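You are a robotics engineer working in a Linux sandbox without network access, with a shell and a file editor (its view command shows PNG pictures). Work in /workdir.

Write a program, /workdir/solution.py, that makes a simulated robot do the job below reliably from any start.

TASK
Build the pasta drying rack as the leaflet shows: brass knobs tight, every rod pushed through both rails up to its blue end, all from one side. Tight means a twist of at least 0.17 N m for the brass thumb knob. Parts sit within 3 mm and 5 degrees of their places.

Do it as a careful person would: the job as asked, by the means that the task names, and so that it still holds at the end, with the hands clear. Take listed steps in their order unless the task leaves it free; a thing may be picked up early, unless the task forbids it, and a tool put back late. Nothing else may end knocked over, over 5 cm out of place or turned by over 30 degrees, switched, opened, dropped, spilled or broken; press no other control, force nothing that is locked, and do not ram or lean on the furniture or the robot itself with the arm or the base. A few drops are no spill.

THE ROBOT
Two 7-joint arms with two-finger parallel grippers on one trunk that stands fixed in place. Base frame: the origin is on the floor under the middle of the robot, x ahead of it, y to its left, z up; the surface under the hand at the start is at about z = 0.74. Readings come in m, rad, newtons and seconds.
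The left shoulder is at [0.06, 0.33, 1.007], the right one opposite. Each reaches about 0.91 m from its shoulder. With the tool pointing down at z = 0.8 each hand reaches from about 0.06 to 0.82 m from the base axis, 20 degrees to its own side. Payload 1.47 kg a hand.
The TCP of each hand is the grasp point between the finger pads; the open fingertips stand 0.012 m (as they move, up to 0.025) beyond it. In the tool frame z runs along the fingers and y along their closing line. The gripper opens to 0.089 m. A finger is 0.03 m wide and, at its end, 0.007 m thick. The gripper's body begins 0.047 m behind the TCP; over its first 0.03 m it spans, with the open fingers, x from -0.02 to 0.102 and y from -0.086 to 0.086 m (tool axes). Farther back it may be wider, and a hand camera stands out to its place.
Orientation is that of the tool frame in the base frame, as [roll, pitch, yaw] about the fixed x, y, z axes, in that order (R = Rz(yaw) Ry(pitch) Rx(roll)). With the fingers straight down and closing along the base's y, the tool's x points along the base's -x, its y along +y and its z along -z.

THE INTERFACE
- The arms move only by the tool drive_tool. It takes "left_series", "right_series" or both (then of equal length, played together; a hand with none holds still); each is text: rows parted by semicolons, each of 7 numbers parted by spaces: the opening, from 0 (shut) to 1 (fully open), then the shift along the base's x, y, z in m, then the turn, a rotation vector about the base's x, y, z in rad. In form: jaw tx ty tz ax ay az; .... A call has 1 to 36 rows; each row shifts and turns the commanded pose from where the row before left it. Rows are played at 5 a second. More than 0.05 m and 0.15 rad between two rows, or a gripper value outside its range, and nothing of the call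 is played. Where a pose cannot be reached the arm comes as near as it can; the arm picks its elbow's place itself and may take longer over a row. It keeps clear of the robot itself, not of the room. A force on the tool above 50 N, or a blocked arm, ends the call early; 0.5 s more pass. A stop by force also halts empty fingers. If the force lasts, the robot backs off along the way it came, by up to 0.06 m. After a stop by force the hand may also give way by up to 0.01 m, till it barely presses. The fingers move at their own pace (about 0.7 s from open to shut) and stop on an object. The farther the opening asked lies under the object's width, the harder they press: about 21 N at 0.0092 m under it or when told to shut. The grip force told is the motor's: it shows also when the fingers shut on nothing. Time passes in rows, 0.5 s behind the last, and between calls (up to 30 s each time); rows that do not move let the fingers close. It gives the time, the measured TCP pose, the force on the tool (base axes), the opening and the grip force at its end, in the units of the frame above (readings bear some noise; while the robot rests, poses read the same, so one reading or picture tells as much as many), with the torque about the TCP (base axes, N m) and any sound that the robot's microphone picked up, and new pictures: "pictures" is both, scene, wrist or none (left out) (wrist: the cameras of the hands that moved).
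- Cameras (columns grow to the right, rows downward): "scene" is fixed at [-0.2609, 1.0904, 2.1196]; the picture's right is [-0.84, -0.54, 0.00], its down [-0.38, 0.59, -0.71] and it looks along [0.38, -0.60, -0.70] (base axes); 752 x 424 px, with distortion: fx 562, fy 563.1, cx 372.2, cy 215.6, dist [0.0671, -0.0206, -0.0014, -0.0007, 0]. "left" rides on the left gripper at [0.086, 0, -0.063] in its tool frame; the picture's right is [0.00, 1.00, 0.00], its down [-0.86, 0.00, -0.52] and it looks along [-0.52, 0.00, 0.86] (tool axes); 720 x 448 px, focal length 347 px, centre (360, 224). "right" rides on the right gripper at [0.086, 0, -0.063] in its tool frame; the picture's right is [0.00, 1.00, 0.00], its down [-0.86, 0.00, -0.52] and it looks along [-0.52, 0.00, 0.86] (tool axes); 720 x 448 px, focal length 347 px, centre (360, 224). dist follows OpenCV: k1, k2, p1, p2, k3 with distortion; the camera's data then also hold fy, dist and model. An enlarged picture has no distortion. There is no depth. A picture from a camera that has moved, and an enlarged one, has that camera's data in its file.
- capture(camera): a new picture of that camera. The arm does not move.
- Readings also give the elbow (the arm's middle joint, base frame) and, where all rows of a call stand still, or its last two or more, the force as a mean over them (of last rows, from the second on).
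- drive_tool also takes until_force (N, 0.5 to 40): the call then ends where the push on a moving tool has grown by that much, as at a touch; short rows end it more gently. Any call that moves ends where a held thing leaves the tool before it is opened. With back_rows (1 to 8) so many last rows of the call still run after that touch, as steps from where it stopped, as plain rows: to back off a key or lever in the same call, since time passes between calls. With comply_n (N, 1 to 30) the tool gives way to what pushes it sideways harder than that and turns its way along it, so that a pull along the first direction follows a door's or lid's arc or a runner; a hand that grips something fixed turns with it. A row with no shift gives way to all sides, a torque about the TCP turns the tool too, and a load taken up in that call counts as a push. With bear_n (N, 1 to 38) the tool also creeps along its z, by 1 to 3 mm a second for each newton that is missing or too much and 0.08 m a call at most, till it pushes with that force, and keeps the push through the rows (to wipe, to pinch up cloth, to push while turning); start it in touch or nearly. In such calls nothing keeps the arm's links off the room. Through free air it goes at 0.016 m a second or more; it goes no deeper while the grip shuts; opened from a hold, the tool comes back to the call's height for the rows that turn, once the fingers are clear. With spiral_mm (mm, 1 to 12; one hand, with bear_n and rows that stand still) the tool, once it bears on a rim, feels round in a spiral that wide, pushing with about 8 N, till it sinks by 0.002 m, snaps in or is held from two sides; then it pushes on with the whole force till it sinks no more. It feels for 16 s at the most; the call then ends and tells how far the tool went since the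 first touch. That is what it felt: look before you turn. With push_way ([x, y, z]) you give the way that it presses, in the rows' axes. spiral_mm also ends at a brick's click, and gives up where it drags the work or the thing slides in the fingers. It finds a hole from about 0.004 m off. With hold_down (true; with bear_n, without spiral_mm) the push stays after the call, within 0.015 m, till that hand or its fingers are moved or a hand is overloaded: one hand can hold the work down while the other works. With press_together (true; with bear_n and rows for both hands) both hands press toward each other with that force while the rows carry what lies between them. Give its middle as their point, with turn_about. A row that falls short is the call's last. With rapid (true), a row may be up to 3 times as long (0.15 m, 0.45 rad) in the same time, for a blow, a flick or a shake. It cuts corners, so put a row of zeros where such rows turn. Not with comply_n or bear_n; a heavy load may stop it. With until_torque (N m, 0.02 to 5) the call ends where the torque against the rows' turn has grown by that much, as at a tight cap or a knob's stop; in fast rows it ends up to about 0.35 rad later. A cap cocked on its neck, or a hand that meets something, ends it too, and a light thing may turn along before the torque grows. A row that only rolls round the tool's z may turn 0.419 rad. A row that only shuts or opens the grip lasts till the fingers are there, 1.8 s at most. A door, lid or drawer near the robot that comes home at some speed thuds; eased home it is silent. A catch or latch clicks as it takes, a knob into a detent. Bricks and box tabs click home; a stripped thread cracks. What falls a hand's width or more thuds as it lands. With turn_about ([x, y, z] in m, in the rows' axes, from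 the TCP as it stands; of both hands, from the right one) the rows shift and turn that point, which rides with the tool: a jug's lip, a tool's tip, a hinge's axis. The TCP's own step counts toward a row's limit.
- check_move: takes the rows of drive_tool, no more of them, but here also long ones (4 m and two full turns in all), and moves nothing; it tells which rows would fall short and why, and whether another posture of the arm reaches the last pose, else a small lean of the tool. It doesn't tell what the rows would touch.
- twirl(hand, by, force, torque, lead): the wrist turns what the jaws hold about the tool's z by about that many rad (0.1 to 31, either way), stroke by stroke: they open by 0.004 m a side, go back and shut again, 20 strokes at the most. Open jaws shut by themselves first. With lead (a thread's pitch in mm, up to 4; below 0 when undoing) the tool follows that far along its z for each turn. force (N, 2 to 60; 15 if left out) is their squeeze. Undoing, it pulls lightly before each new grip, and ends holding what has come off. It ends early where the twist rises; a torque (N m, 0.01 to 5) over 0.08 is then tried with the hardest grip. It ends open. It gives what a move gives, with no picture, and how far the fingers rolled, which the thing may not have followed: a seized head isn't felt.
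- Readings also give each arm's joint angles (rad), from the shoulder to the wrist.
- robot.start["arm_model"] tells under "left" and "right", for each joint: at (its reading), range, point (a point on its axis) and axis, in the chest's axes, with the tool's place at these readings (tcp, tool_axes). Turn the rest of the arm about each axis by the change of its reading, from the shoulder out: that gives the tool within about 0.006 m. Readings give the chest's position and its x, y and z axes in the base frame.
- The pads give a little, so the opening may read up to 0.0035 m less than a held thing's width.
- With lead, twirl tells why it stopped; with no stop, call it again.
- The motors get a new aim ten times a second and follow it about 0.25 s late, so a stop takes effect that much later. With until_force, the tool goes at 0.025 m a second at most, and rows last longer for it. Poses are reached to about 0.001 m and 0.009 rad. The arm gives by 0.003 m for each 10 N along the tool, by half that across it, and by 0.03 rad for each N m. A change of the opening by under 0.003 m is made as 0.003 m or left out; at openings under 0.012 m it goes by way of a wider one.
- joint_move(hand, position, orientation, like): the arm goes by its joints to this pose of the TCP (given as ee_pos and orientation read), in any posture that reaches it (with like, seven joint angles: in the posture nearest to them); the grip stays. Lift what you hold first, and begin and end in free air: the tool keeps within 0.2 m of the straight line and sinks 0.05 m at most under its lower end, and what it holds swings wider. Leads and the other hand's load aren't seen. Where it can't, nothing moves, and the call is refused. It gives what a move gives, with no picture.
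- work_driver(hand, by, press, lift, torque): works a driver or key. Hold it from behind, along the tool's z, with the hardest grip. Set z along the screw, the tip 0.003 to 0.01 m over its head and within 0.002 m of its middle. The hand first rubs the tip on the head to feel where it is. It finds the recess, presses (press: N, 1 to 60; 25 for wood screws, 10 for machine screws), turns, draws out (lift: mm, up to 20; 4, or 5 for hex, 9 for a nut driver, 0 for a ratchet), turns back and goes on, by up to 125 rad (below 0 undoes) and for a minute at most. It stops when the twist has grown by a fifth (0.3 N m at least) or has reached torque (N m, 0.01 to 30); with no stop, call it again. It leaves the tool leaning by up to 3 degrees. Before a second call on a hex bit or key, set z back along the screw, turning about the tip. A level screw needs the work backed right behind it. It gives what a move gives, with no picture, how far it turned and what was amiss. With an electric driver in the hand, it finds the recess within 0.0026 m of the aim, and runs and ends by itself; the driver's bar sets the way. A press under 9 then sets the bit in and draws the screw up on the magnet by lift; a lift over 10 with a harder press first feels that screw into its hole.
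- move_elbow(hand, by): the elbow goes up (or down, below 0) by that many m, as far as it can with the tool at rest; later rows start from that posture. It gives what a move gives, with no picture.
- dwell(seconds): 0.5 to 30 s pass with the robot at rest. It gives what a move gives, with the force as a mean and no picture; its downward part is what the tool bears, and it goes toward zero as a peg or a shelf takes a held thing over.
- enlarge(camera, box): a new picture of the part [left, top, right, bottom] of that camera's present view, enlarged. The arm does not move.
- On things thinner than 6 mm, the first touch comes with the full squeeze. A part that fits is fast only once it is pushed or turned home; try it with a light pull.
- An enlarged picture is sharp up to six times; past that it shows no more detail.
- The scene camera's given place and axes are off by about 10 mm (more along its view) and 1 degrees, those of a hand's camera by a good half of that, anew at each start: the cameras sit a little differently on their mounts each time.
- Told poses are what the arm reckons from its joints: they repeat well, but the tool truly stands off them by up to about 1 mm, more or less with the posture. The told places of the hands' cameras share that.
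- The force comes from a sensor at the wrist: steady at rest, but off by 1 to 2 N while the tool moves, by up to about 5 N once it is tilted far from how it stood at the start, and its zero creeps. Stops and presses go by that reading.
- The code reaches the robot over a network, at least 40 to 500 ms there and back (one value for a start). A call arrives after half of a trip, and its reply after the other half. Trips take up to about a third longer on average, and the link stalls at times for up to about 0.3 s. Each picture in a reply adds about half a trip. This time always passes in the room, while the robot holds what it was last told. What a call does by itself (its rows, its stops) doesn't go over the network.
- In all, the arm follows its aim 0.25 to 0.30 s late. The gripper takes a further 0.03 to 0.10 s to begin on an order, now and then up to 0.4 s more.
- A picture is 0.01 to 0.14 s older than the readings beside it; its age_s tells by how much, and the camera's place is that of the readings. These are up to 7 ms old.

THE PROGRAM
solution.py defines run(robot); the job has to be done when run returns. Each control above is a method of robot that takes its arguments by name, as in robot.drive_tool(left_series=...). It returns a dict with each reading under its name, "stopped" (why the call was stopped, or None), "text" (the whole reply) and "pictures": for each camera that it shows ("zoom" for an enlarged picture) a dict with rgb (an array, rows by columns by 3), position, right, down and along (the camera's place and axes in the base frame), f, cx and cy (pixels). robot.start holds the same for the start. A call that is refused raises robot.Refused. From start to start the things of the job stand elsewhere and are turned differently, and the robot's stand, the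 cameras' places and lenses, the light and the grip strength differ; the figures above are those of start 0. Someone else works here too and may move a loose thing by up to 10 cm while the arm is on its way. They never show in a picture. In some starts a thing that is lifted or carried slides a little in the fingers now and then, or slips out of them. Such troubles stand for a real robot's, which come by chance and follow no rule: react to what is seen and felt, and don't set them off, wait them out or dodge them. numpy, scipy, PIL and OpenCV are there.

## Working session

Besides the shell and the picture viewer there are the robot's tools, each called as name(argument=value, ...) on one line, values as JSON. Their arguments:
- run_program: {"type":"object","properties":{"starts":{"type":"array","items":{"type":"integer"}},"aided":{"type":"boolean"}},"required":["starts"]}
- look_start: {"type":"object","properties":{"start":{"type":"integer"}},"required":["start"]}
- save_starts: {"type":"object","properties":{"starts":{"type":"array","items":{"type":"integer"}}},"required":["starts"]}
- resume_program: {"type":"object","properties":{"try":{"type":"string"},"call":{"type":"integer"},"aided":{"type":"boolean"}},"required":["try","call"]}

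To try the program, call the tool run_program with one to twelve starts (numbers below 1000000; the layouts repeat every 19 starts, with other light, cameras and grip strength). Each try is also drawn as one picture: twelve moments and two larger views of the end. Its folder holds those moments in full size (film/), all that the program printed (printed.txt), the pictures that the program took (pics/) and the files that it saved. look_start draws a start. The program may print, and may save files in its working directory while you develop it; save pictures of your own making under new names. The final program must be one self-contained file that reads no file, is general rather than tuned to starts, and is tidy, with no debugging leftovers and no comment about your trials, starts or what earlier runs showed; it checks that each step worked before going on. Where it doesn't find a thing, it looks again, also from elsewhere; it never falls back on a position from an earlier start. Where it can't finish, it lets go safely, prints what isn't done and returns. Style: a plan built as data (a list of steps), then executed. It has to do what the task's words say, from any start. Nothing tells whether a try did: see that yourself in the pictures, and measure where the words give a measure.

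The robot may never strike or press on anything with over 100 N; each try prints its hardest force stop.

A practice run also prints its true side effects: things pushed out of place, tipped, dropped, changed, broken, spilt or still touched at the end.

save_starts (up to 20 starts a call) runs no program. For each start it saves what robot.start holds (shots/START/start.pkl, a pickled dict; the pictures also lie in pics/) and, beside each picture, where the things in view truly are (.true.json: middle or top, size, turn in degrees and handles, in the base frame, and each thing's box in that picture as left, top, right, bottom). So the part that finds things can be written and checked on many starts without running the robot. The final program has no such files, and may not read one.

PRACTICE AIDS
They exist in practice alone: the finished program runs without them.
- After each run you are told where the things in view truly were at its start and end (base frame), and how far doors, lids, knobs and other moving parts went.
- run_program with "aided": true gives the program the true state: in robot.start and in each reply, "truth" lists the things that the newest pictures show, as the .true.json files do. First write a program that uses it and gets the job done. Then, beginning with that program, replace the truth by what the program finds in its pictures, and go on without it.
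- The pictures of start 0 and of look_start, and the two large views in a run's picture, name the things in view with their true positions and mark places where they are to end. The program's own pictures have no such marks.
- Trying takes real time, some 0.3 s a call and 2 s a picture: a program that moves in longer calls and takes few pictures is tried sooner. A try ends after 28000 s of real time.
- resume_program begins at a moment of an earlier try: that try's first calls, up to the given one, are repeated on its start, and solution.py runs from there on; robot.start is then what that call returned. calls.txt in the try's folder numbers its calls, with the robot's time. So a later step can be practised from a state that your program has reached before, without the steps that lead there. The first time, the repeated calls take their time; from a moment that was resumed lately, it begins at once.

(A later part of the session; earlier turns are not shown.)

```bash
cd /workdir && ls && cat build.sh && wc -l src/*.py && cat src/a_geometry.py src/b_arm.py
```

```text
build.sh
dev
mont.py
pics
runs
shots
show.sh
solution.py
src
src_skel
start0
tab.py
#!/bin/bash
# ./build.sh [final]
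cd /workdir/src
cat a_geometry.py b_arm.py b_shapes.py c_parts.py d_eyes.py e_build.py > ../solution.py
[ "$1" = final ] || cat z_dev.py >> ../solution.py
wc -l ../solution.py
   96 src/a_geometry.py
  179 src/b_arm.py
   53 src/b_shapes.py
  153 src/c_parts.py
  246 src/d_eyes.py
  465 src/e_build.py
   81 src/z_dev.py
 1273 total
"""Builds the pasta drying rack: legs, rails, brass knobs and rods, in the leaflet's order.

All poses are 4 x 4 matrices in the robot's base frame, lengths are in metres and angles in degrees.
"""
from contextlib import suppress
from dataclasses import dataclass
from functools import cached_property
from itertools import product

import cv2
import numpy as np
from scipy.spatial.transform import Rotation


# ---------------------------------------------------------------- poses

def frame(rotation, origin=(0, 0, 0)):
    pose = np.eye(4)
    pose[:3, :3], pose[:3, 3] = rotation, origin
    return pose


def shift(x=0.0, y=0.0, z=0.0):
    return frame(np.eye(3), (x, y, z))


def turn(x=0.0, y=0.0, z=0.0):
    return frame(cv2.Rodrigues(np.radians([x, y, z]))[0])


def nudge(six):
    """A small motion: a shift in millimetres and a rotation vector in degrees."""
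    return shift(*np.asarray(six[:3]) / 1000) @ turn(*six[3:6])


def inverse(pose):
    return frame(pose[:3, :3].T, -pose[:3, :3].T @ pose[:3, 3])


def place(pose, points):
    return np.asarray(points, float) @ pose[:3, :3].T + pose[:3, 3]


def origin(pose):
    return pose[:3, 3]


def heading(pose):
    return np.degrees(np.arctan2(pose[1, 0], pose[0, 0]))


def rotation_vector(pose):
    return Rotation.from_matrix(pose[:3, :3]).as_rotvec()


def distance(a, b):
    return np.linalg.norm(origin(a) - origin(b))


def angle(a, b):
    return np.degrees(np.linalg.norm(rotation_vector(inverse(a) @ b)))


def wrap(degrees):
    return (degrees + 180) % 360 - 180


def unit(vectors):
    return vectors / np.maximum(np.linalg.norm(vectors, axis=-1, keepdims=True), 1e-12)


def raised(pose, height):
    return shift(z=height - pose[2, 3]) @ pose


FINGERS_DOWN = turn(y=180)


def tool_pose(position, yaw, tilt=0.0):
    """Fingers down, the camera's side facing yaw + 180; a positive tilt swings the fingers toward that side."""
    return shift(*position) @ turn(z=yaw) @ turn(y=tilt) @ FINGERS_DOWN


def split_pose(pose):
    """A tool pose as position, lean from the vertical (a level rotation vector) and yaw."""
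    axis = np.cross((0, 0, -1), pose[:3, 2])
    lean = unit(axis) * np.degrees(np.arctan2(np.linalg.norm(axis), -pose[2, 2]))
    return origin(pose), lean, heading(turn(*-lean) @ pose @ FINGERS_DOWN)


class Mishap(Exception):
    """A step did not go as it should; the step is tried again."""


class Slip(Mishap):
    """A part has left the fingers."""

# ---------------------------------------------------------------- arms

FULL_OPENING = 0.0889
CAMERA_MOUNT = shift(0.086, 0, -0.063) @ turn(y=-31.2) @ turn(z=90)
WRIST_LENGTH, WRIST_OFFSET = 0.247, 0.076
EASY_STRETCH, GOOD_STRETCH, FULL_STRETCH = 0.60, 0.628, 0.643     # from the shoulder to the wrist
WORKING_POSTURE = [0.3, 0.0, 0.0, 1.8, 0.0, 1.5, 0.3]


class Arm:
    """One arm: keeps track of the commanded pose, turns poses into rows and takes pictures."""

    def __init__(self, robot, side):
        self.robot, self.side = robot, side
        self.sign = 1 if side == "left" else -1
        self.shoulder = np.array([0.06, 0.33 * self.sign, robot.start["chest position"][2]])
        self.rest = tool_pose((0.36, 0.42 * self.sign, 1.09), 180)
        self.reply = robot.start
        self.mount = CAMERA_MOUNT
        self.table_chroma = None
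        self.offsets = []
        self.first_view = self.view_from(robot.start["pictures"][side])
        self.aim = self.pose()
        self.opening = self.reading("finger_gap")
        self.load = None        # the thing in the fingers, in the tool frame

    def reading(self, name):
        return np.array(self.reply[f"{self.side}_{name}"])

    def pose(self):
        """The measured tool pose, freed of the readings' steady offset from the camera's data."""
        offset = np.median(self.offsets[-15:], axis=0)
        rotation = Rotation.from_rotvec(offset[3:]) * Rotation.from_euler("xyz", self.reading("orientation"))
        return frame(rotation.as_matrix(), self.reading("ee_pos") + offset[:3])

    def carried(self):
        return [Thing(self.load.part, self.pose() @ self.load.pose)] if self.load else []

    def view_from(self, picture):
        view = View(picture, self)
        told = frame(Rotation.from_euler("xyz", self.reading("orientation")).as_matrix())
        self.offsets.append(np.r_[origin(view.tool) - self.reading("ee_pos"),
                                  rotation_vector(view.tool @ inverse(told))])
        return view

    # What the arm can reach.

    def bearing(self, position):
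        x, y, _ = position - self.shoulder
        return np.degrees(np.arctan2(y, x))

    def facing(self, position, roll, tilt=0.0):
        return tool_pose(position, self.bearing(position) + 180 + roll, tilt)

    def roll(self, pose):
        """How far the last joint stands from the middle of its range."""
        position, _, yaw = split_pose(pose)
        return wrap(yaw - self.bearing(position) - 180)

    def wrist(self, pose):
        flange = place(pose, (0, 0, -WRIST_LENGTH))
        inward = self.shoulder - flange
        return flange + WRIST_OFFSET * unit(inward - (inward @ pose[:3, 2]) * pose[:3, 2])

    def stretch(self, pose):
        return np.linalg.norm(self.wrist(pose) - self.shoulder)

    def effort(self, pose):
        stretch, roll = self.stretch(pose), abs(self.roll(pose))
        if stretch > FULL_STRETCH or roll > 150:
            return np.inf
        return (max(0, stretch - EASY_STRETCH) / 0.022) ** 2 + 0.5 * (roll / 90) ** 4

    def within_reach(self, pose):
        """The pose, drawn toward the shoulder as far as is needed."""
        for _ in range(100):
            if self.stretch(pose) <= GOOD_STRETCH:
                break
            pose = shift(*unit((self.shoulder - origin(pose)) * (1, 1, 0)) * 0.004) @ pose
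        return pose

    def body(self, poses, opening):
        """The middles and radii of the spheres that stand for hand, load and wrist at each of these poses."""
        spheres = np.vstack([hand_spheres(opening), *([part_spheres(self.load)] if self.load else [])])
        points = [np.vstack([place(pose, spheres[:, :3]), self.wrist(pose)]) for pose in poses]
        return np.array(points), np.r_[spheres[:, 3], 0.06]

    # Moving.

    def between(self, start, goal, step=0.048):
        """Poses from start to goal, one a row, that keep the last joint within its range."""
        (p0, lean0, _), (p1, lean1, _) = split_pose(start), split_pose(goal)
        yaw0, yaw1 = (self.bearing(origin(end)) + 180 + self.roll(end) for end in (start, goal))
        swing = np.hypot(yaw1 - yaw0, np.linalg.norm(lean1 - lean0))
        count = int(max(np.linalg.norm(p1 - p0) / step, swing / 7.5)) + 1
        return [shift(*p0 + s * (p1 - p0)) @ turn(*lean0 + s * (lean1 - lean0))
                @ tool_pose((0, 0, 0), yaw0 + s * (yaw1 - yaw0)) for s in np.arange(1, count + 1) / count]

    def take(self, reply, touch=False):
        """Takes in the reply to a move; tells whether an expected touch ended it."""
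        self.reply = reply
        stopped = reply.get("stopped")
        if stopped or "out of reach" in reply["text"]:
            self.aim = self.pose()
        if self.load and self.reading("finger_gap") < 0.003 or "left the tool" in str(stopped):
            raise Slip("the part slipped out of the fingers")
        if "out of reach" in reply["text"]:
            raise Mishap(f"the {self.side} hand can't reach its aim")
        if stopped and not touch:
            raise Mishap(f"the {self.side} hand was stopped: {stopped}")
        return bool(stopped)

    def play(self, poses, openings=None, pictures="none", **options):
        """Plays one row for each pose; tells whether a touch ended the move."""
        openings = openings or [self.opening] * len(poses)
        for first in range(0, len(poses), 36):
            rows = []
            for pose, self.opening in zip(poses[first:first + 36], openings[first:]):
                step = np.round(origin(pose) - origin(self.aim), 4)
                twist = np.round(rotation_vector(pose @ inverse(self.aim)), 3)
                self.aim = frame((turn(*np.degrees(twist)) @ self.aim)[:3, :3], origin(self.aim) + step)
                rows.append(" ".join(f"{v:.4f}" for v in (min(1, self.opening / FULL_OPENING), *step, *twist)))
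            options[f"{self.side}_series"] = "; ".join(rows)
            reply = self.robot.drive_tool(pictures=pictures if first + 36 >= len(poses) else "none", **options)
            if self.take(reply, touch="until_force" in options or "until_torque" in options):
                return True
        return False

    def go(self, *route, step=0.048):
        poses, start = [], self.aim
        for goal in route:
            poses += self.between(start, goal, step) + [goal]
            start = goal
        self.play(poses[:-1])

    def feel(self, route, force):
        """Moves slowly along the route; tells whether it met that force on the way."""
        poses = [pose for ends in zip([self.aim] + route, route) for pose in self.between(*ends, step=0.025)]
        return self.play(poses, until_force=force)

    def twirl(self, radians, torque):
        """Turns what lies between the fingers; tells whether it met that torque."""
        self.reply = self.robot.twirl(hand=self.side, by=radians, force=20, torque=torque, lead=THREAD_PITCH * 1000)
        self.aim, self.opening = self.pose(), self.reading("finger_gap")
        return "torque" in str(self.reply["stopped"])

    def set_fingers(self, opening):
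        self.play([self.aim], [opening])

    def take_posture(self, pose):
        offset = np.median(self.offsets[-15:], axis=0)
        rotation = Rotation.from_rotvec(-offset[3:]) * Rotation.from_matrix(pose[:3, :3])
        reply = self.robot.joint_move(hand=self.side, position=list(origin(pose) - offset[:3]),
                                      orientation=list(rotation.as_euler("xyz")), like=WORKING_POSTURE)
        self.aim = pose
        self.take(reply)

    # Looking.

    def look(self):
        self.play([self.aim] * 2, pictures="wrist")
        return self.view_from(self.reply["pictures"][self.side])

    def zoom(self, view, points, margin=12):
        """An enlarged picture of the part of the present view that shows these points."""
        pixels = view.project(points)
        half = np.maximum(np.ptp(pixels, axis=0) / 2 + margin, 40)
        middle = (pixels.min(axis=0) + pixels.max(axis=0)) / 2
        low, high = np.clip(middle - half, 0, view.size - 60), np.clip(middle + half, 60, view.size)
        reply = self.robot.enlarge(camera=self.side, box=[int(v) for v in (*low, *high)])
        return View(reply["pictures"]["zoom"], self)

    def viewpoint(self, target, reach, attitude, row=170):
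        """The tool pose, turned like attitude, that shows the target from that far in that row of the picture."""
        rotation = frame(attitude[:3, :3])
        seen_at = place(rotation @ self.mount, unit(np.array([0, row - 224, 347.0])) * reach)
        return self.within_reach(shift(*np.asarray(target) - seen_at) @ rotation)
```

```bash
cd /workdir && cat src/b_shapes.py src/c_parts.py
```

```text
# ---------------------------------------------------------------- shapes

class Solid:
    """A box or, with more sides, a cylinder about the given axis that fills that box."""

    def __init__(self, middle, size, axis=2, sides=4):
        self.middle, self.half, self.sharp = np.array(middle, float), np.array(size) / 2, sides == 4
        self.along, first, second = np.roll(np.eye(3), -axis, axis=0)
        angles = np.arange(sides) * 2 * np.pi / sides
        self.normals = np.outer(np.cos(angles), first) + np.outer(np.sin(angles), second)
        self.slabs = np.vstack([self.along, self.normals[:sides // 2]])

    def edges(self):
        """Points along the edges: position, direction, the normals of the two faces, and whether the edge is sharp."""
        end, lines = self.along * self.half, []
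        pairs = self.normals + np.roll(self.normals, 1, axis=0)
        corners = self.half * (pairs if self.sharp else unit(pairs))
        for i, normal in enumerate(self.normals):
            corner, following = corners[i], corners[(i + 1) % len(corners)]
            lines += [(corner - end, corner + end, self.normals[i - 1], normal)]
            lines += [(corner + s * end, following + s * end, s * self.along, normal) for s in (-1, 1)]
        rows = []
        for a, b, one, other in lines:
            count = 1 + int(min(np.linalg.norm(b - a) / 0.0035, 6 + np.linalg.norm(b - a) / 0.008))
            rows += [(*self.middle + a + (b - a) * (i + 1) / (count + 1), *unit(b - a), *one, *other, self.sharp)
                     for i in range(count)]
        return np.array(rows)

    def blocks(self, eye, points, margin):
        """Which sight lines from the eye to the points pass through it, grown by the margin."""
        half = np.linalg.norm(self.slabs * self.half, axis=1) + margin
        start, way = self.slabs @ (eye - self.middle), (points - eye) @ self.slabs.T + 1e-9
        low, high = (-half - start) / way, (half - start) / way
        enters, leaves = np.minimum(low, high).max(axis=-1), np.maximum(low, high).min(axis=-1)
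        return (enters < np.minimum(leaves, 1)) & (leaves > 0)

    def gap(self, points):
        return np.linalg.norm(np.maximum(np.abs(points - self.middle) - self.half, 0), axis=-1)


def cylinder(start, end, diameter, axis=2):
    along = np.eye(3)[axis]
    size = along * (end - start) + (1 - along) * diameter
    return Solid(along * (start + end) / 2, size, axis, sides=24 if diameter > 0.015 else 12)


def ring(middle, normal, diameter, count=10):
    """A circle on a face, in the form of Solid.edges."""
    angles = np.arange(count) * 2 * np.pi / count
    outward = np.outer(np.cos(angles), np.roll(normal, 1)) + np.outer(np.sin(angles), np.roll(normal, 2))
    return np.array([(*middle + way * diameter / 2, *np.cross(normal, way), *normal, *normal, True) for way in outward])

# ---------------------------------------------------------------- the parts

def fingertip_drop(tilt):
    """How far the lowest corner of the nearly shut fingers lies under the TCP."""
    return 0.015 * abs(np.sin(np.radians(tilt))) + 0.0235 * np.cos(np.radians(tilt))


def knob_grasp(tilt):
    """A tilted hand holds the knob near the low corner of its fingertips, which must stay off the table."""
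    aside = min(0.008, 0.0004 * tilt)
    height = -0.011 + (0.015 - aside) * np.sin(np.radians(tilt))
    return tool_pose((0, 0, height), 0, tilt) @ shift(x=aside, z=-0.0235)


# Colours as lowest hue, highest hue and least saturation.
GREEN, PALE_WOOD, RED_WOOD, BRASS, BLUE = (-170, -108, 0.1), (-100, -46, 0.16), (-46, -5, 0.2), (-105, -68, 0.36), (70, 170, 0.3)


@dataclass
class Grasp:
    pose: np.ndarray            # of the tool, in the part's frame
    width: float
    cost: float


@dataclass(eq=False, repr=False)
class Part:
    name: str
    solids: list
    rings: list = ()
    count: int = 1
    rests: list = ()            # (patches seen from above: colour, height, x, length, width; poses that look so)
    grasps: list = ()
    turns: list = ()            # turns under which it looks the same
    standoff: float = 0.04      # from where the hand looks at it to where it grips
    slide: tuple = ()           # how it may shift in the fingers: level and down in mm, and its pitch
    tip: tuple = (0, 0, 0)      # the end that goes ahead
    way: tuple = (0, 0, -1)     # in which it goes home
    hover: tuple = ()           # from its seat to where it is lined up
    entry: float = 0.0          # from the first touch to its seat
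    play: float = 0.002         # how far off the line it still finds its way in
    slack: float = 0.005        # how far short of its seat it may seem when it is home

    @cached_property
    def edges(self):
        return np.vstack([solid.edges() for solid in self.solids] + list(self.rings))


BASE = Part("base", [Solid((0, 0, -0.014), (0.30, 0.22, 0.028))],
            rests=[([(PALE_WOOD, 0.028, 0, 0.30, 0.22)], [shift(z=0.028)])])
STAND = Part("leg stand", [Solid((0, 0, 0.012), (0.24, 0.028, 0.024))])
LEG = Part(
    "leg", [Solid((0, 0, -0.0625), (0.018, 0.018, 0.125)), Solid((0, 0, -0.134), (0.014, 0.014, 0.018)),
            cylinder(0, 0.036, 0.0058)], count=4, rings=[ring((0, 0, 0.037), (0, 0, 1), 0.0043)],
    rests=[([(PALE_WOOD, z, 0, 0.018, 0.018) for z in (0.05, 0.095, 0.14)], [shift(z=0.149)]),
           ([(PALE_WOOD, 0.014, 0, 0.14, 0.018)], [turn(z=a) @ shift(0.07, 0, 0.009) @ turn(y=90) for a in (0, 180)])],
    grasps=[Grasp(tool_pose((0, 0, -0.005), 0, tilt), 0.018, tilt / 15) for tilt in range(0, 50, 10)],
    turns=[turn(z=a) for a in range(0, 360, 90)], standoff=0.075, slide=(1, 10, 2),
    tip=(0, 0, -0.135), hover=(0, 0, 0.058), entry=0.018)
RAIL = Part(
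    "rail", [Solid((0, 0, 0), (0.286, 0.018, 0.026))], count=2,
    rings=[ring((x, 0, s * 0.013), (0, 0, s), 0.0084) for x in (-0.128, 0.128) for s in (-1, 1)]
    + [ring((i * 0.032, s * 0.009, 0), (0, s, 0), 0.012, 6) for i in range(-3, 4) for s in (-1, 1)],
    rests=[([(RED_WOOD, 0.026, 0, 0.286, 0.018)], [shift(z=0.013)]),
           ([(RED_WOOD, 0.018, 0, 0.286, 0.026)], [shift(z=0.009) @ turn(x=90)])],
    grasps=[Grasp(tool_pose((x, 0, fingertip_drop(tilt) - 0.009), 0, tilt), 0.018, tilt / 15 + abs(x) / 0.02)
            for x in (0, -0.015, 0.015, -0.03, 0.03) for tilt in (0, 10, 20, 30)],
    turns=[turn(z=a) for a in (0, 180)], standoff=0.05, slide=(0.1, 5, 3),
    tip=(-0.128, 0, 0), hover=(0, 0, 0.067), entry=0.037, play=0.0025)
KNOB = Part(
    "knob", [cylinder(-0.0098, -0.0008, 0.0238), cylinder(-0.014, -0.0098, 0.012)], count=4,
    rings=[ring((0, 0, 0), (0, 0, 1), 0.0223, 24), ring((0, 0, 0), (0, 0, 1), 0.008)],
    rests=[([(BRASS, 0.012, 0, 0.022, 0.022)], [shift(z=0.014)])],
    grasps=[Grasp(knob_grasp(tilt), 0.024, tilt / 10) for tilt in range(0, 50, 10)],
    turns=[turn(z=a) for a in range(0, 360, 15)], slide=(0.7, 4, 4),
    tip=(0, 0, -0.01), hover=(0, 0, 0.028), entry=0.0055, play=0.0013, slack=0.0025)
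ROD = Part(
    "rod", [cylinder(0, 0.206, 0.01, axis=0), cylinder(-0.0127, 0, 0.016, axis=0),
            cylinder(0.206, 0.212, 0.007, axis=0)], count=7, rings=[ring((-0.016, 0, 0), (-1, 0, 0), 0.0112, 16)],
    rests=[([(BLUE, z, -0.0085, 0.017, 0.016), (PALE_WOOD, z, 0.106, 0.212, 0.01)], [shift(z=z) @ turn(y=dip)])
           for z, dip in ((0.019, 0), (0.008, 0.8))],
    grasps=[Grasp(tool_pose((-0.0245, 0, height), 0, -25), 0.016, cost) for height, cost in ((0.0156, 0), (0.0225, 3))],
    turns=[turn(x=a) for a in (-15, 0, 15)], standoff=0.05, slide=(1, 3, 3),
    tip=(0.2, 0, 0), way=(1, 0, 0), hover=(-0.232, 0.016, 0.005), entry=0.212, play=0.0025, slack=0.003)

TABLE_TOP, BASE_TOP = 0.74, 0.768
SOCKET_X, SOCKET_Y, ROD_PITCH = 0.128, 0.085, 0.032
THREAD_LENGTH, THREAD_PITCH = 0.0058, 0.001     # what is left to screw once a knob sits on its stud


def seat(part, slot):
    """Where a part belongs, in the frame of the base's top."""
    if part is RAIL:
        return shift(0, slot * SOCKET_Y, 0.138)
    if part is ROD:
        return shift(slot * ROD_PITCH, -SOCKET_Y - 0.009, 0.138) @ turn(z=90)
    return shift(slot[0] * SOCKET_X, slot[1] * SOCKET_Y, 0.125 if part is LEG else 0.165)


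@dataclass(eq=False)
class Thing:
    part: Part
    pose: np.ndarray

    def middle(self):
        return place(self.pose, self.part.solids[0].middle)


def shortfall(thing, goal):
    """How far a thing still has to go along its way home."""
    return -place(inverse(goal), origin(thing.pose)) @ thing.part.way


def leg_stand(legs):
    """The stand, once a row of upright legs shows where it is."""
    row = np.array(sorted(tuple(origin(leg.pose)) for leg in legs if leg.pose[2, 2] > 0.9))
    if len(row) < LEG.count:
        return []
    x, y, _ = row[-1] - row[0]
    return [Thing(STAND, shift(*row.mean(axis=0)[:2], TABLE_TOP) @ turn(z=np.degrees(np.arctan2(y, x))))]


def hand_spheres(opening):
    """The gripper, its camera and the wrist as spheres (x, y, z, radius) in the tool frame."""
    half = opening / 2
    spheres = [(0, 0, z, 0.048) for z in (-0.115, -0.16, -0.21, -0.26)] + [(0, 0, -0.067, 0.02)]
    for s in (-1, 1):
        spheres += [(x, s * (half + 0.0035), 0.0195, 0.004) for x in (-0.011, -0.004, 0.004, 0.011)]
        spheres += [(x, s * (half + 0.006), z, 0.006) for x in (-0.009, 0, 0.009) for z in (0.008, -0.003, -0.014)]
        spheres += [(0, s * (half + 0.016), -0.034, 0.015), (0, s * 0.03, -0.067, 0.02), (0, s * 0.06, -0.067, 0.02)]
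        spheres += [(x, s * 0.015, -0.065, 0.018) for x in (0.045, 0.085)]
    return np.array(spheres)


def part_spheres(thing):
    spheres = []
    for solid in thing.part.solids:
        half = solid.half
        line = np.outer(np.linspace(-1, 1, 2 + int(half.max() / 0.0075)), (half == half.max()) * (half - half.min()))
        spheres += [(*point, half.min()) for point in place(thing.pose, solid.middle + line)]
    return np.array(spheres)


def clearance(points, radii, things):
    """The least distance of each set of spheres from these things."""
    least = np.full(points.shape[:-2], np.inf)
    for thing in things:
        local = place(inverse(thing.pose), points)
        for solid in thing.part.solids:
            least = np.minimum(least, (solid.gap(local) - radii).min(axis=-1))
    return least
```

```bash
cd /workdir && cat src/d_eyes.py
```

```text
# ---------------------------------------------------------------- seeing

def fingers(opening):
    """The two fingers at that opening, in the tool frame."""
    tip = np.interp(opening, (0.03, 0.06, 0.089), (0.0235, 0.0205, 0.012))
    return Part("fingers", [Solid((0, s * (opening + thick) / 2, tip - start - 0.04), (0.03, thick, 0.08))
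                            for s in (-1, 1) for start, thick in ((0, 0.007), (0.02, 0.014), (0.045, 0.03))])


class View:
    """A picture of a hand's camera, with the tool pose at which it was taken."""

    def __init__(self, picture, arm):
        self.arm, self.focus = arm, picture["f"]
        self.image = cv2.GaussianBlur(picture["rgb"].astype(np.float32), (0, 0), 0.7)
        self.size = np.array(self.image.shape[1::-1])
        self.centre = np.array([picture["cx"], picture["cy"]]) - 0.5
        axes = Rotation.from_matrix(np.array([picture[k] for k in ("right", "down", "along")]).T).as_matrix()
        self.tool = frame(axes, picture["position"]) @ inverse(CAMERA_MOUNT)
        self.fingers = Thing(fingers(arm.reading("finger_gap")), self.tool)

    @property
    def camera(self):
        return self.tool @ self.arm.mount

    @cached_property
    def tint(self):
        """Hue and saturation of each pixel, balanced by the table's green."""
        red, green, blue = np.log(self.image + 6).transpose(2, 0, 1)
        chroma = np.dstack([red - green, blue - green])
        if self.arm.table_chroma is None:
            self.arm.table_chroma = np.median(chroma[(chroma < (-0.06, -0.04)).all(axis=-1) & (green > 4)], axis=0)
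        x, y = (chroma - self.arm.table_chroma - 0.17).transpose(2, 0, 1)
        return np.degrees(np.arctan2(y, x)), np.hypot(x, y) * (red + blue > 6)

    def mask(self, colour):
        (hue, saturation), (lowest, highest, palest) = self.tint, colour
        return ((hue > lowest) & (hue < highest) & (saturation > palest)).astype(np.float32)

    def project(self, points):
        local = place(inverse(self.camera), points)
        return local[..., :2] / np.maximum(local[..., 2:], 1e-3) * self.focus + self.centre

    def rays(self, pixels):
        """The sight lines through these pixels, in the camera's frame."""
        return np.concatenate([(pixels - self.centre) / self.focus, np.ones_like(pixels[..., :1])], axis=-1)

    def hides(self, thing, points, margin):
        local = inverse(thing.pose)
        eye, points = place(local, origin(self.camera)), place(local, points)
        return np.any([solid.blocks(eye, points, margin) for solid in thing.part.solids], axis=0)

    def shows(self, points, others):
        pixels = self.project(points)
        shown = ((pixels > 3) & (pixels < self.size - 4)).all(axis=-1)
        for thing in [self.fingers, *others]:
            shown[shown] = ~self.hides(thing, points[shown], 0.0015)
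        return shown

    def edges_of(self, thing, others):
        """Points and directions of those edges of the thing that should stand out in this picture."""
        edges = thing.part.edges
        sight = unit(place(inverse(thing.pose), origin(self.camera)) - edges[:, :3])
        facing = np.sort([(sight * edges[:, i:i + 3]).sum(axis=1) for i in (6, 9)], axis=0)
        edges = edges[(facing[1] > 0) & (facing[0] <= 0) | (facing[0] > 0.2) & (edges[:, 12] > 0)]
        points = place(thing.pose, edges[:, :3])
        shown = self.shows(points, others) & ~self.hides(thing, points, -0.0003) & (points[:, 2] > TABLE_TOP + 0.004)
        return np.hstack([points, edges[:, 3:6] @ thing.pose[:3, :3].T])[shown]


def sample(image, pixels):
    return cv2.remap(image, pixels.astype(np.float32), None, cv2.INTER_LINEAR, borderMode=cv2.BORDER_REPLICATE)


class Outline:
    """The edges that some things should show in a view."""

    def __init__(self, view, things, others):
        edges = np.vstack([view.edges_of(thing, [t for t in (*things, *others) if t is not thing]) for thing in things])
        self.view, self.points, self.pixels = view, edges[:, :3], view.project(edges[:, :3])
        self.along = unit(view.project(self.points + 1e-4 * edges[:, 3:]) - self.pixels)
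        self.across = self.along[:, ::-1] * (1, -1)
        self.scale = view.focus / np.linalg.norm(self.points - origin(view.camera), axis=1)

    def contrast(self, pixels, width):
        """The change of colour across the edges, were they at these pixels (one row of pixels for each case)."""
        apart = np.maximum(width * self.scale, 1)[:, None]
        change = sum(s * sample(self.view.image, pixels + apart * (s * self.across + t * self.along))
                     for s, t in product((-1, 1), (-0.6, 0.6)))
        return np.linalg.norm(change, axis=-1) / 2

    def merits(self, motions, width):
        """How well the edges would lie after each of these motions."""
        points = self.points @ motions[:, :3, :3].transpose(0, 2, 1) + motions[:, None, :3, 3]
        return np.tanh(self.contrast(self.view.project(points), width) / 15).sum(axis=1)

    def seek(self, reach):
        """Finds each edge within reach: the plane through the camera in which it is seen, and how clear it is."""
        span, steps = np.maximum(reach * self.scale, 2), np.linspace(-1, 1, 25)
        contrast = self.contrast(self.pixels + np.outer(steps, span)[..., None] * self.across, reach / 12)
        peaks = (contrast[1:-1] >= contrast[:-2]) & (contrast[1:-1] > contrast[2:])
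        best = np.argmax(peaks * np.sqrt(contrast[1:-1]) * np.exp(-0.7 * steps[1:-1, None] ** 2), axis=0)
        before, top, after = np.take_along_axis(contrast, best + np.arange(3)[:, None], axis=0)
        offset = steps[best + 1] + np.clip((after - before) / (2 * top - before - after + 1e-6), -1, 1) / 24
        found = self.pixels + (span * offset)[:, None] * self.across
        planes = unit(np.cross(self.view.rays(found), self.view.rays(found + self.along)))
        return planes, np.tanh(np.maximum(top - 3, 0) / 12) * peaks.any(axis=0)


def outlines(views, things, others):
    return [outline for outline in (Outline(view, things, others) for view in views) if len(outline.points)]


def refine(things, views, others, motion, guess, spread, reaches):
    """Improves the guess until the edges of the moved things lie on those seen; gives the share that were found."""
    def misses(guess):
        change = motion(guess) @ inverse(now)
        return np.concatenate([(place(inverse(line.view.camera) @ change, line.points) * plane).sum(axis=1)
                               for line, plane in zip(lines, planes)])

    for reach in reaches:
        now = motion(guess)
        lines = outlines(views, [Thing(thing.part, now @ thing.pose) for thing in things], others)
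        if sum(len(line.points) for line in lines) < 12:
            return 0.0, guess
        planes, clearness = zip(*(line.seek(reach) for line in lines))
        clearness = np.concatenate(clearness)
        for _ in range(4):
            miss = misses(guess)
            slopes = np.array([misses(guess + 0.01 * step) - miss for step in np.eye(len(guess))]).T / 0.01
            weights = clearness / (1 + (miss / (0.2 * reach)) ** 2) / (0.25 * reach) ** 2
            guess = guess - np.linalg.solve(slopes.T @ (slopes * weights[:, None]) + np.diag(np.power(spread, -2.0)),
                                            slopes.T @ (miss * weights) + guess / np.square(spread))
    return np.mean(clearness * np.exp(-(misses(guess) / 0.0008) ** 2)), guess


SCATTER = np.random.default_rng(0).normal(size=(3000, 6)) * np.linspace(0, 1.6, 3000)[:, None]


def fit(things, views, others, spread, pivot=None):
    """The motion that lays the things' edges best on those in the views, and the share of the edges found.

    It is sought among nudges of the given spread in the pivot's frame, by a scatter that narrows round by round.
    """
    pivot = shift(*origin(things[0].pose)) if pivot is None else pivot
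    lines, guesses = outlines(views, things, others), np.zeros(6)
    for size, width in ((1, 0.001), (0.3, 0.0007), (0.1, 0.0004)):
        guesses = np.resize(guesses, SCATTER.shape) + SCATTER * spread * size
        nudges = np.tile(np.eye(4), (len(guesses), 1, 1))
        nudges[:, :3, :3] = Rotation.from_rotvec(guesses[:, 3:], degrees=True).as_matrix()
        nudges[:, :3, 3] = guesses[:, :3] / 1000
        merits = sum(line.merits(pivot @ nudges @ inverse(pivot), width) for line in lines)
        guesses = guesses[np.argsort(0.3 * ((guesses / spread) ** 2).sum(axis=1) - merits)[:60]]
    results = [refine(things, views, others, lambda six: pivot @ nudge(six) @ inverse(pivot), guess, spread,
                      (0.002, 0.0014, 0.001)) for guess in (np.zeros(6), guesses[0])]
    share, guess = max(results, key=lambda result: result[0])
    return pivot @ nudge(guess) @ inverse(pivot), share


FOUND = 0.55        # the share of its edges by which a thing counts as seen


def locate(things, views, others, spread, pivot=None):
    """Moves the things, as one, to where the views show them; tells whether they do show them."""
    motion, share = fit(things, views, others, spread, pivot)
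    for thing in things if share > FOUND else ():
        thing.pose = motion @ thing.pose
    return share > FOUND


def calibrate(arm, base, views):
    """Corrects the mount of the arm's camera, and the base's pose, by views of the base from several sides."""
    start = base.pose

    def motion(guess):
        arm.mount = CAMERA_MOUNT @ nudge(guess[6:])
        return start @ nudge(guess) @ inverse(start)

    share, guess = refine([base], views, [], motion, np.zeros(12), (20, 20, 0.5, 0.1, 0.1, 20, 10, 10, 10, 1, 1, 1),
                          (0.04, 0.03, 0.02, 0.014, 0.008, 0.004, 0.002, 0.0015))
    base.pose = motion(guess) @ start
    return share


CELL = 0.003
GRID = np.stack(np.meshgrid(np.arange(0.2, 1.0, CELL), np.arange(-0.7, 0.8, CELL), 0.0), axis=-1)[:, :, 0]
RESTING = (4, 4, 1.2, 0.3, 0.3, 2)      # how far a thing on a surface may be from where it was taken to be


def overhead(views, colour, height, level, others):
    """A map of a level plane: the share of the views that show the colour there, leaving out known things."""
    points, coloured, seen = GRID + (0, 0, level + height), 0, 0.2
    for view in views:
        eye = origin(view.camera)
        shown = view.shows(eye + (points - eye) * (eye[2] - level - 0.01) / (eye[2] - level - height), others)
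        coloured, seen = coloured + shown * sample(view.mask(colour), view.project(points)), seen + shown
    return np.float32(coloured / seen)


def stands_out(image, yaw, x, length, width):
    """How far a turned rectangle, x ahead of each cell of a map, exceeds its surroundings."""
    radius = int((abs(x) + np.hypot(length, width) / 2 + 0.012) / CELL)
    steps = np.arange(-radius, radius + 1) * CELL
    beyond = np.abs(np.dstack(np.meshgrid(steps, steps)) @ turn(z=yaw)[:2, :2] - (x, 0)) - (length / 2, width / 2)
    inside, wider = (np.clip((more - beyond) / CELL + 0.5, 0, 1).prod(axis=-1) for more in (0, 0.008))
    kernel = inside / inside.sum() - 0.7 * (wider - inside) / (wider - inside).sum()
    return cv2.filter2D(image, -1, np.float32(kernel), borderType=cv2.BORDER_CONSTANT)


def spots(patches, views, others, level, count):
    """The places on a surface where these coloured patches stand out best, with their scores."""
    maps = [overhead(views, colour, height, level, others) for colour, height, *_ in patches]
    oblong = any(length > width for *_, length, width in patches)
    best, best_yaw = np.zeros((2, *GRID.shape[:2]))
    for yaw in np.arange(-90, 270 if len(patches) > 1 else 90, 2.5) if oblong else [0]:
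        score = np.min([stands_out(image, yaw, *patch[2:]) for image, patch in zip(maps, patches)], axis=0)
        best_yaw[score > best], best = yaw, np.maximum(best, score)
    peaks = np.argwhere((best > 0.25) & (best == cv2.dilate(best, np.ones((9, 9)))))
    peaks = sorted(map(tuple, peaks), key=lambda cell: -best[cell])[:count]
    return [(best[cell], shift(*GRID[cell][:2], level) @ turn(z=best_yaw[cell])) for cell in peaks]


def overlaps(thing, others):
    spheres = part_spheres(thing)
    spheres = spheres[spheres[:, 3] == thing.part.solids[0].half.min()]
    return clearance(spheres[:, :3], spheres[:, 3], others) < -0.004


def find(part, views, others, count, level=TABLE_TOP):
    """Up to count things of that kind at rest on a surface: spotted by colour, confirmed by their edges."""
    rated = []
    for rank, (patches, poses) in enumerate(part.rests if count else ()):
        for (score, spot), pose in product(spots(patches, views, others, level, count + 3), poses):
            thing = Thing(part, spot @ pose)
            lines = outlines(views, [thing], others)
            if lines and not overlaps(thing, others):
                lines = sorted(lines, key=lambda line: -line.scale.sum())[:2]
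                motions, shares = zip(*(fit([thing], [line.view], others, RESTING) for line in lines))
                rated.append((score + np.mean(shares) - 0.1 * rank, Thing(part, motions[np.argmax(shares)] @ thing.pose)))
    found = []
    for rating, thing in sorted(rated, key=lambda pair: -pair[0]):
        if rating > 0.85 and not overlaps(thing, found):
            found.append(thing)
    return found[:count]
```

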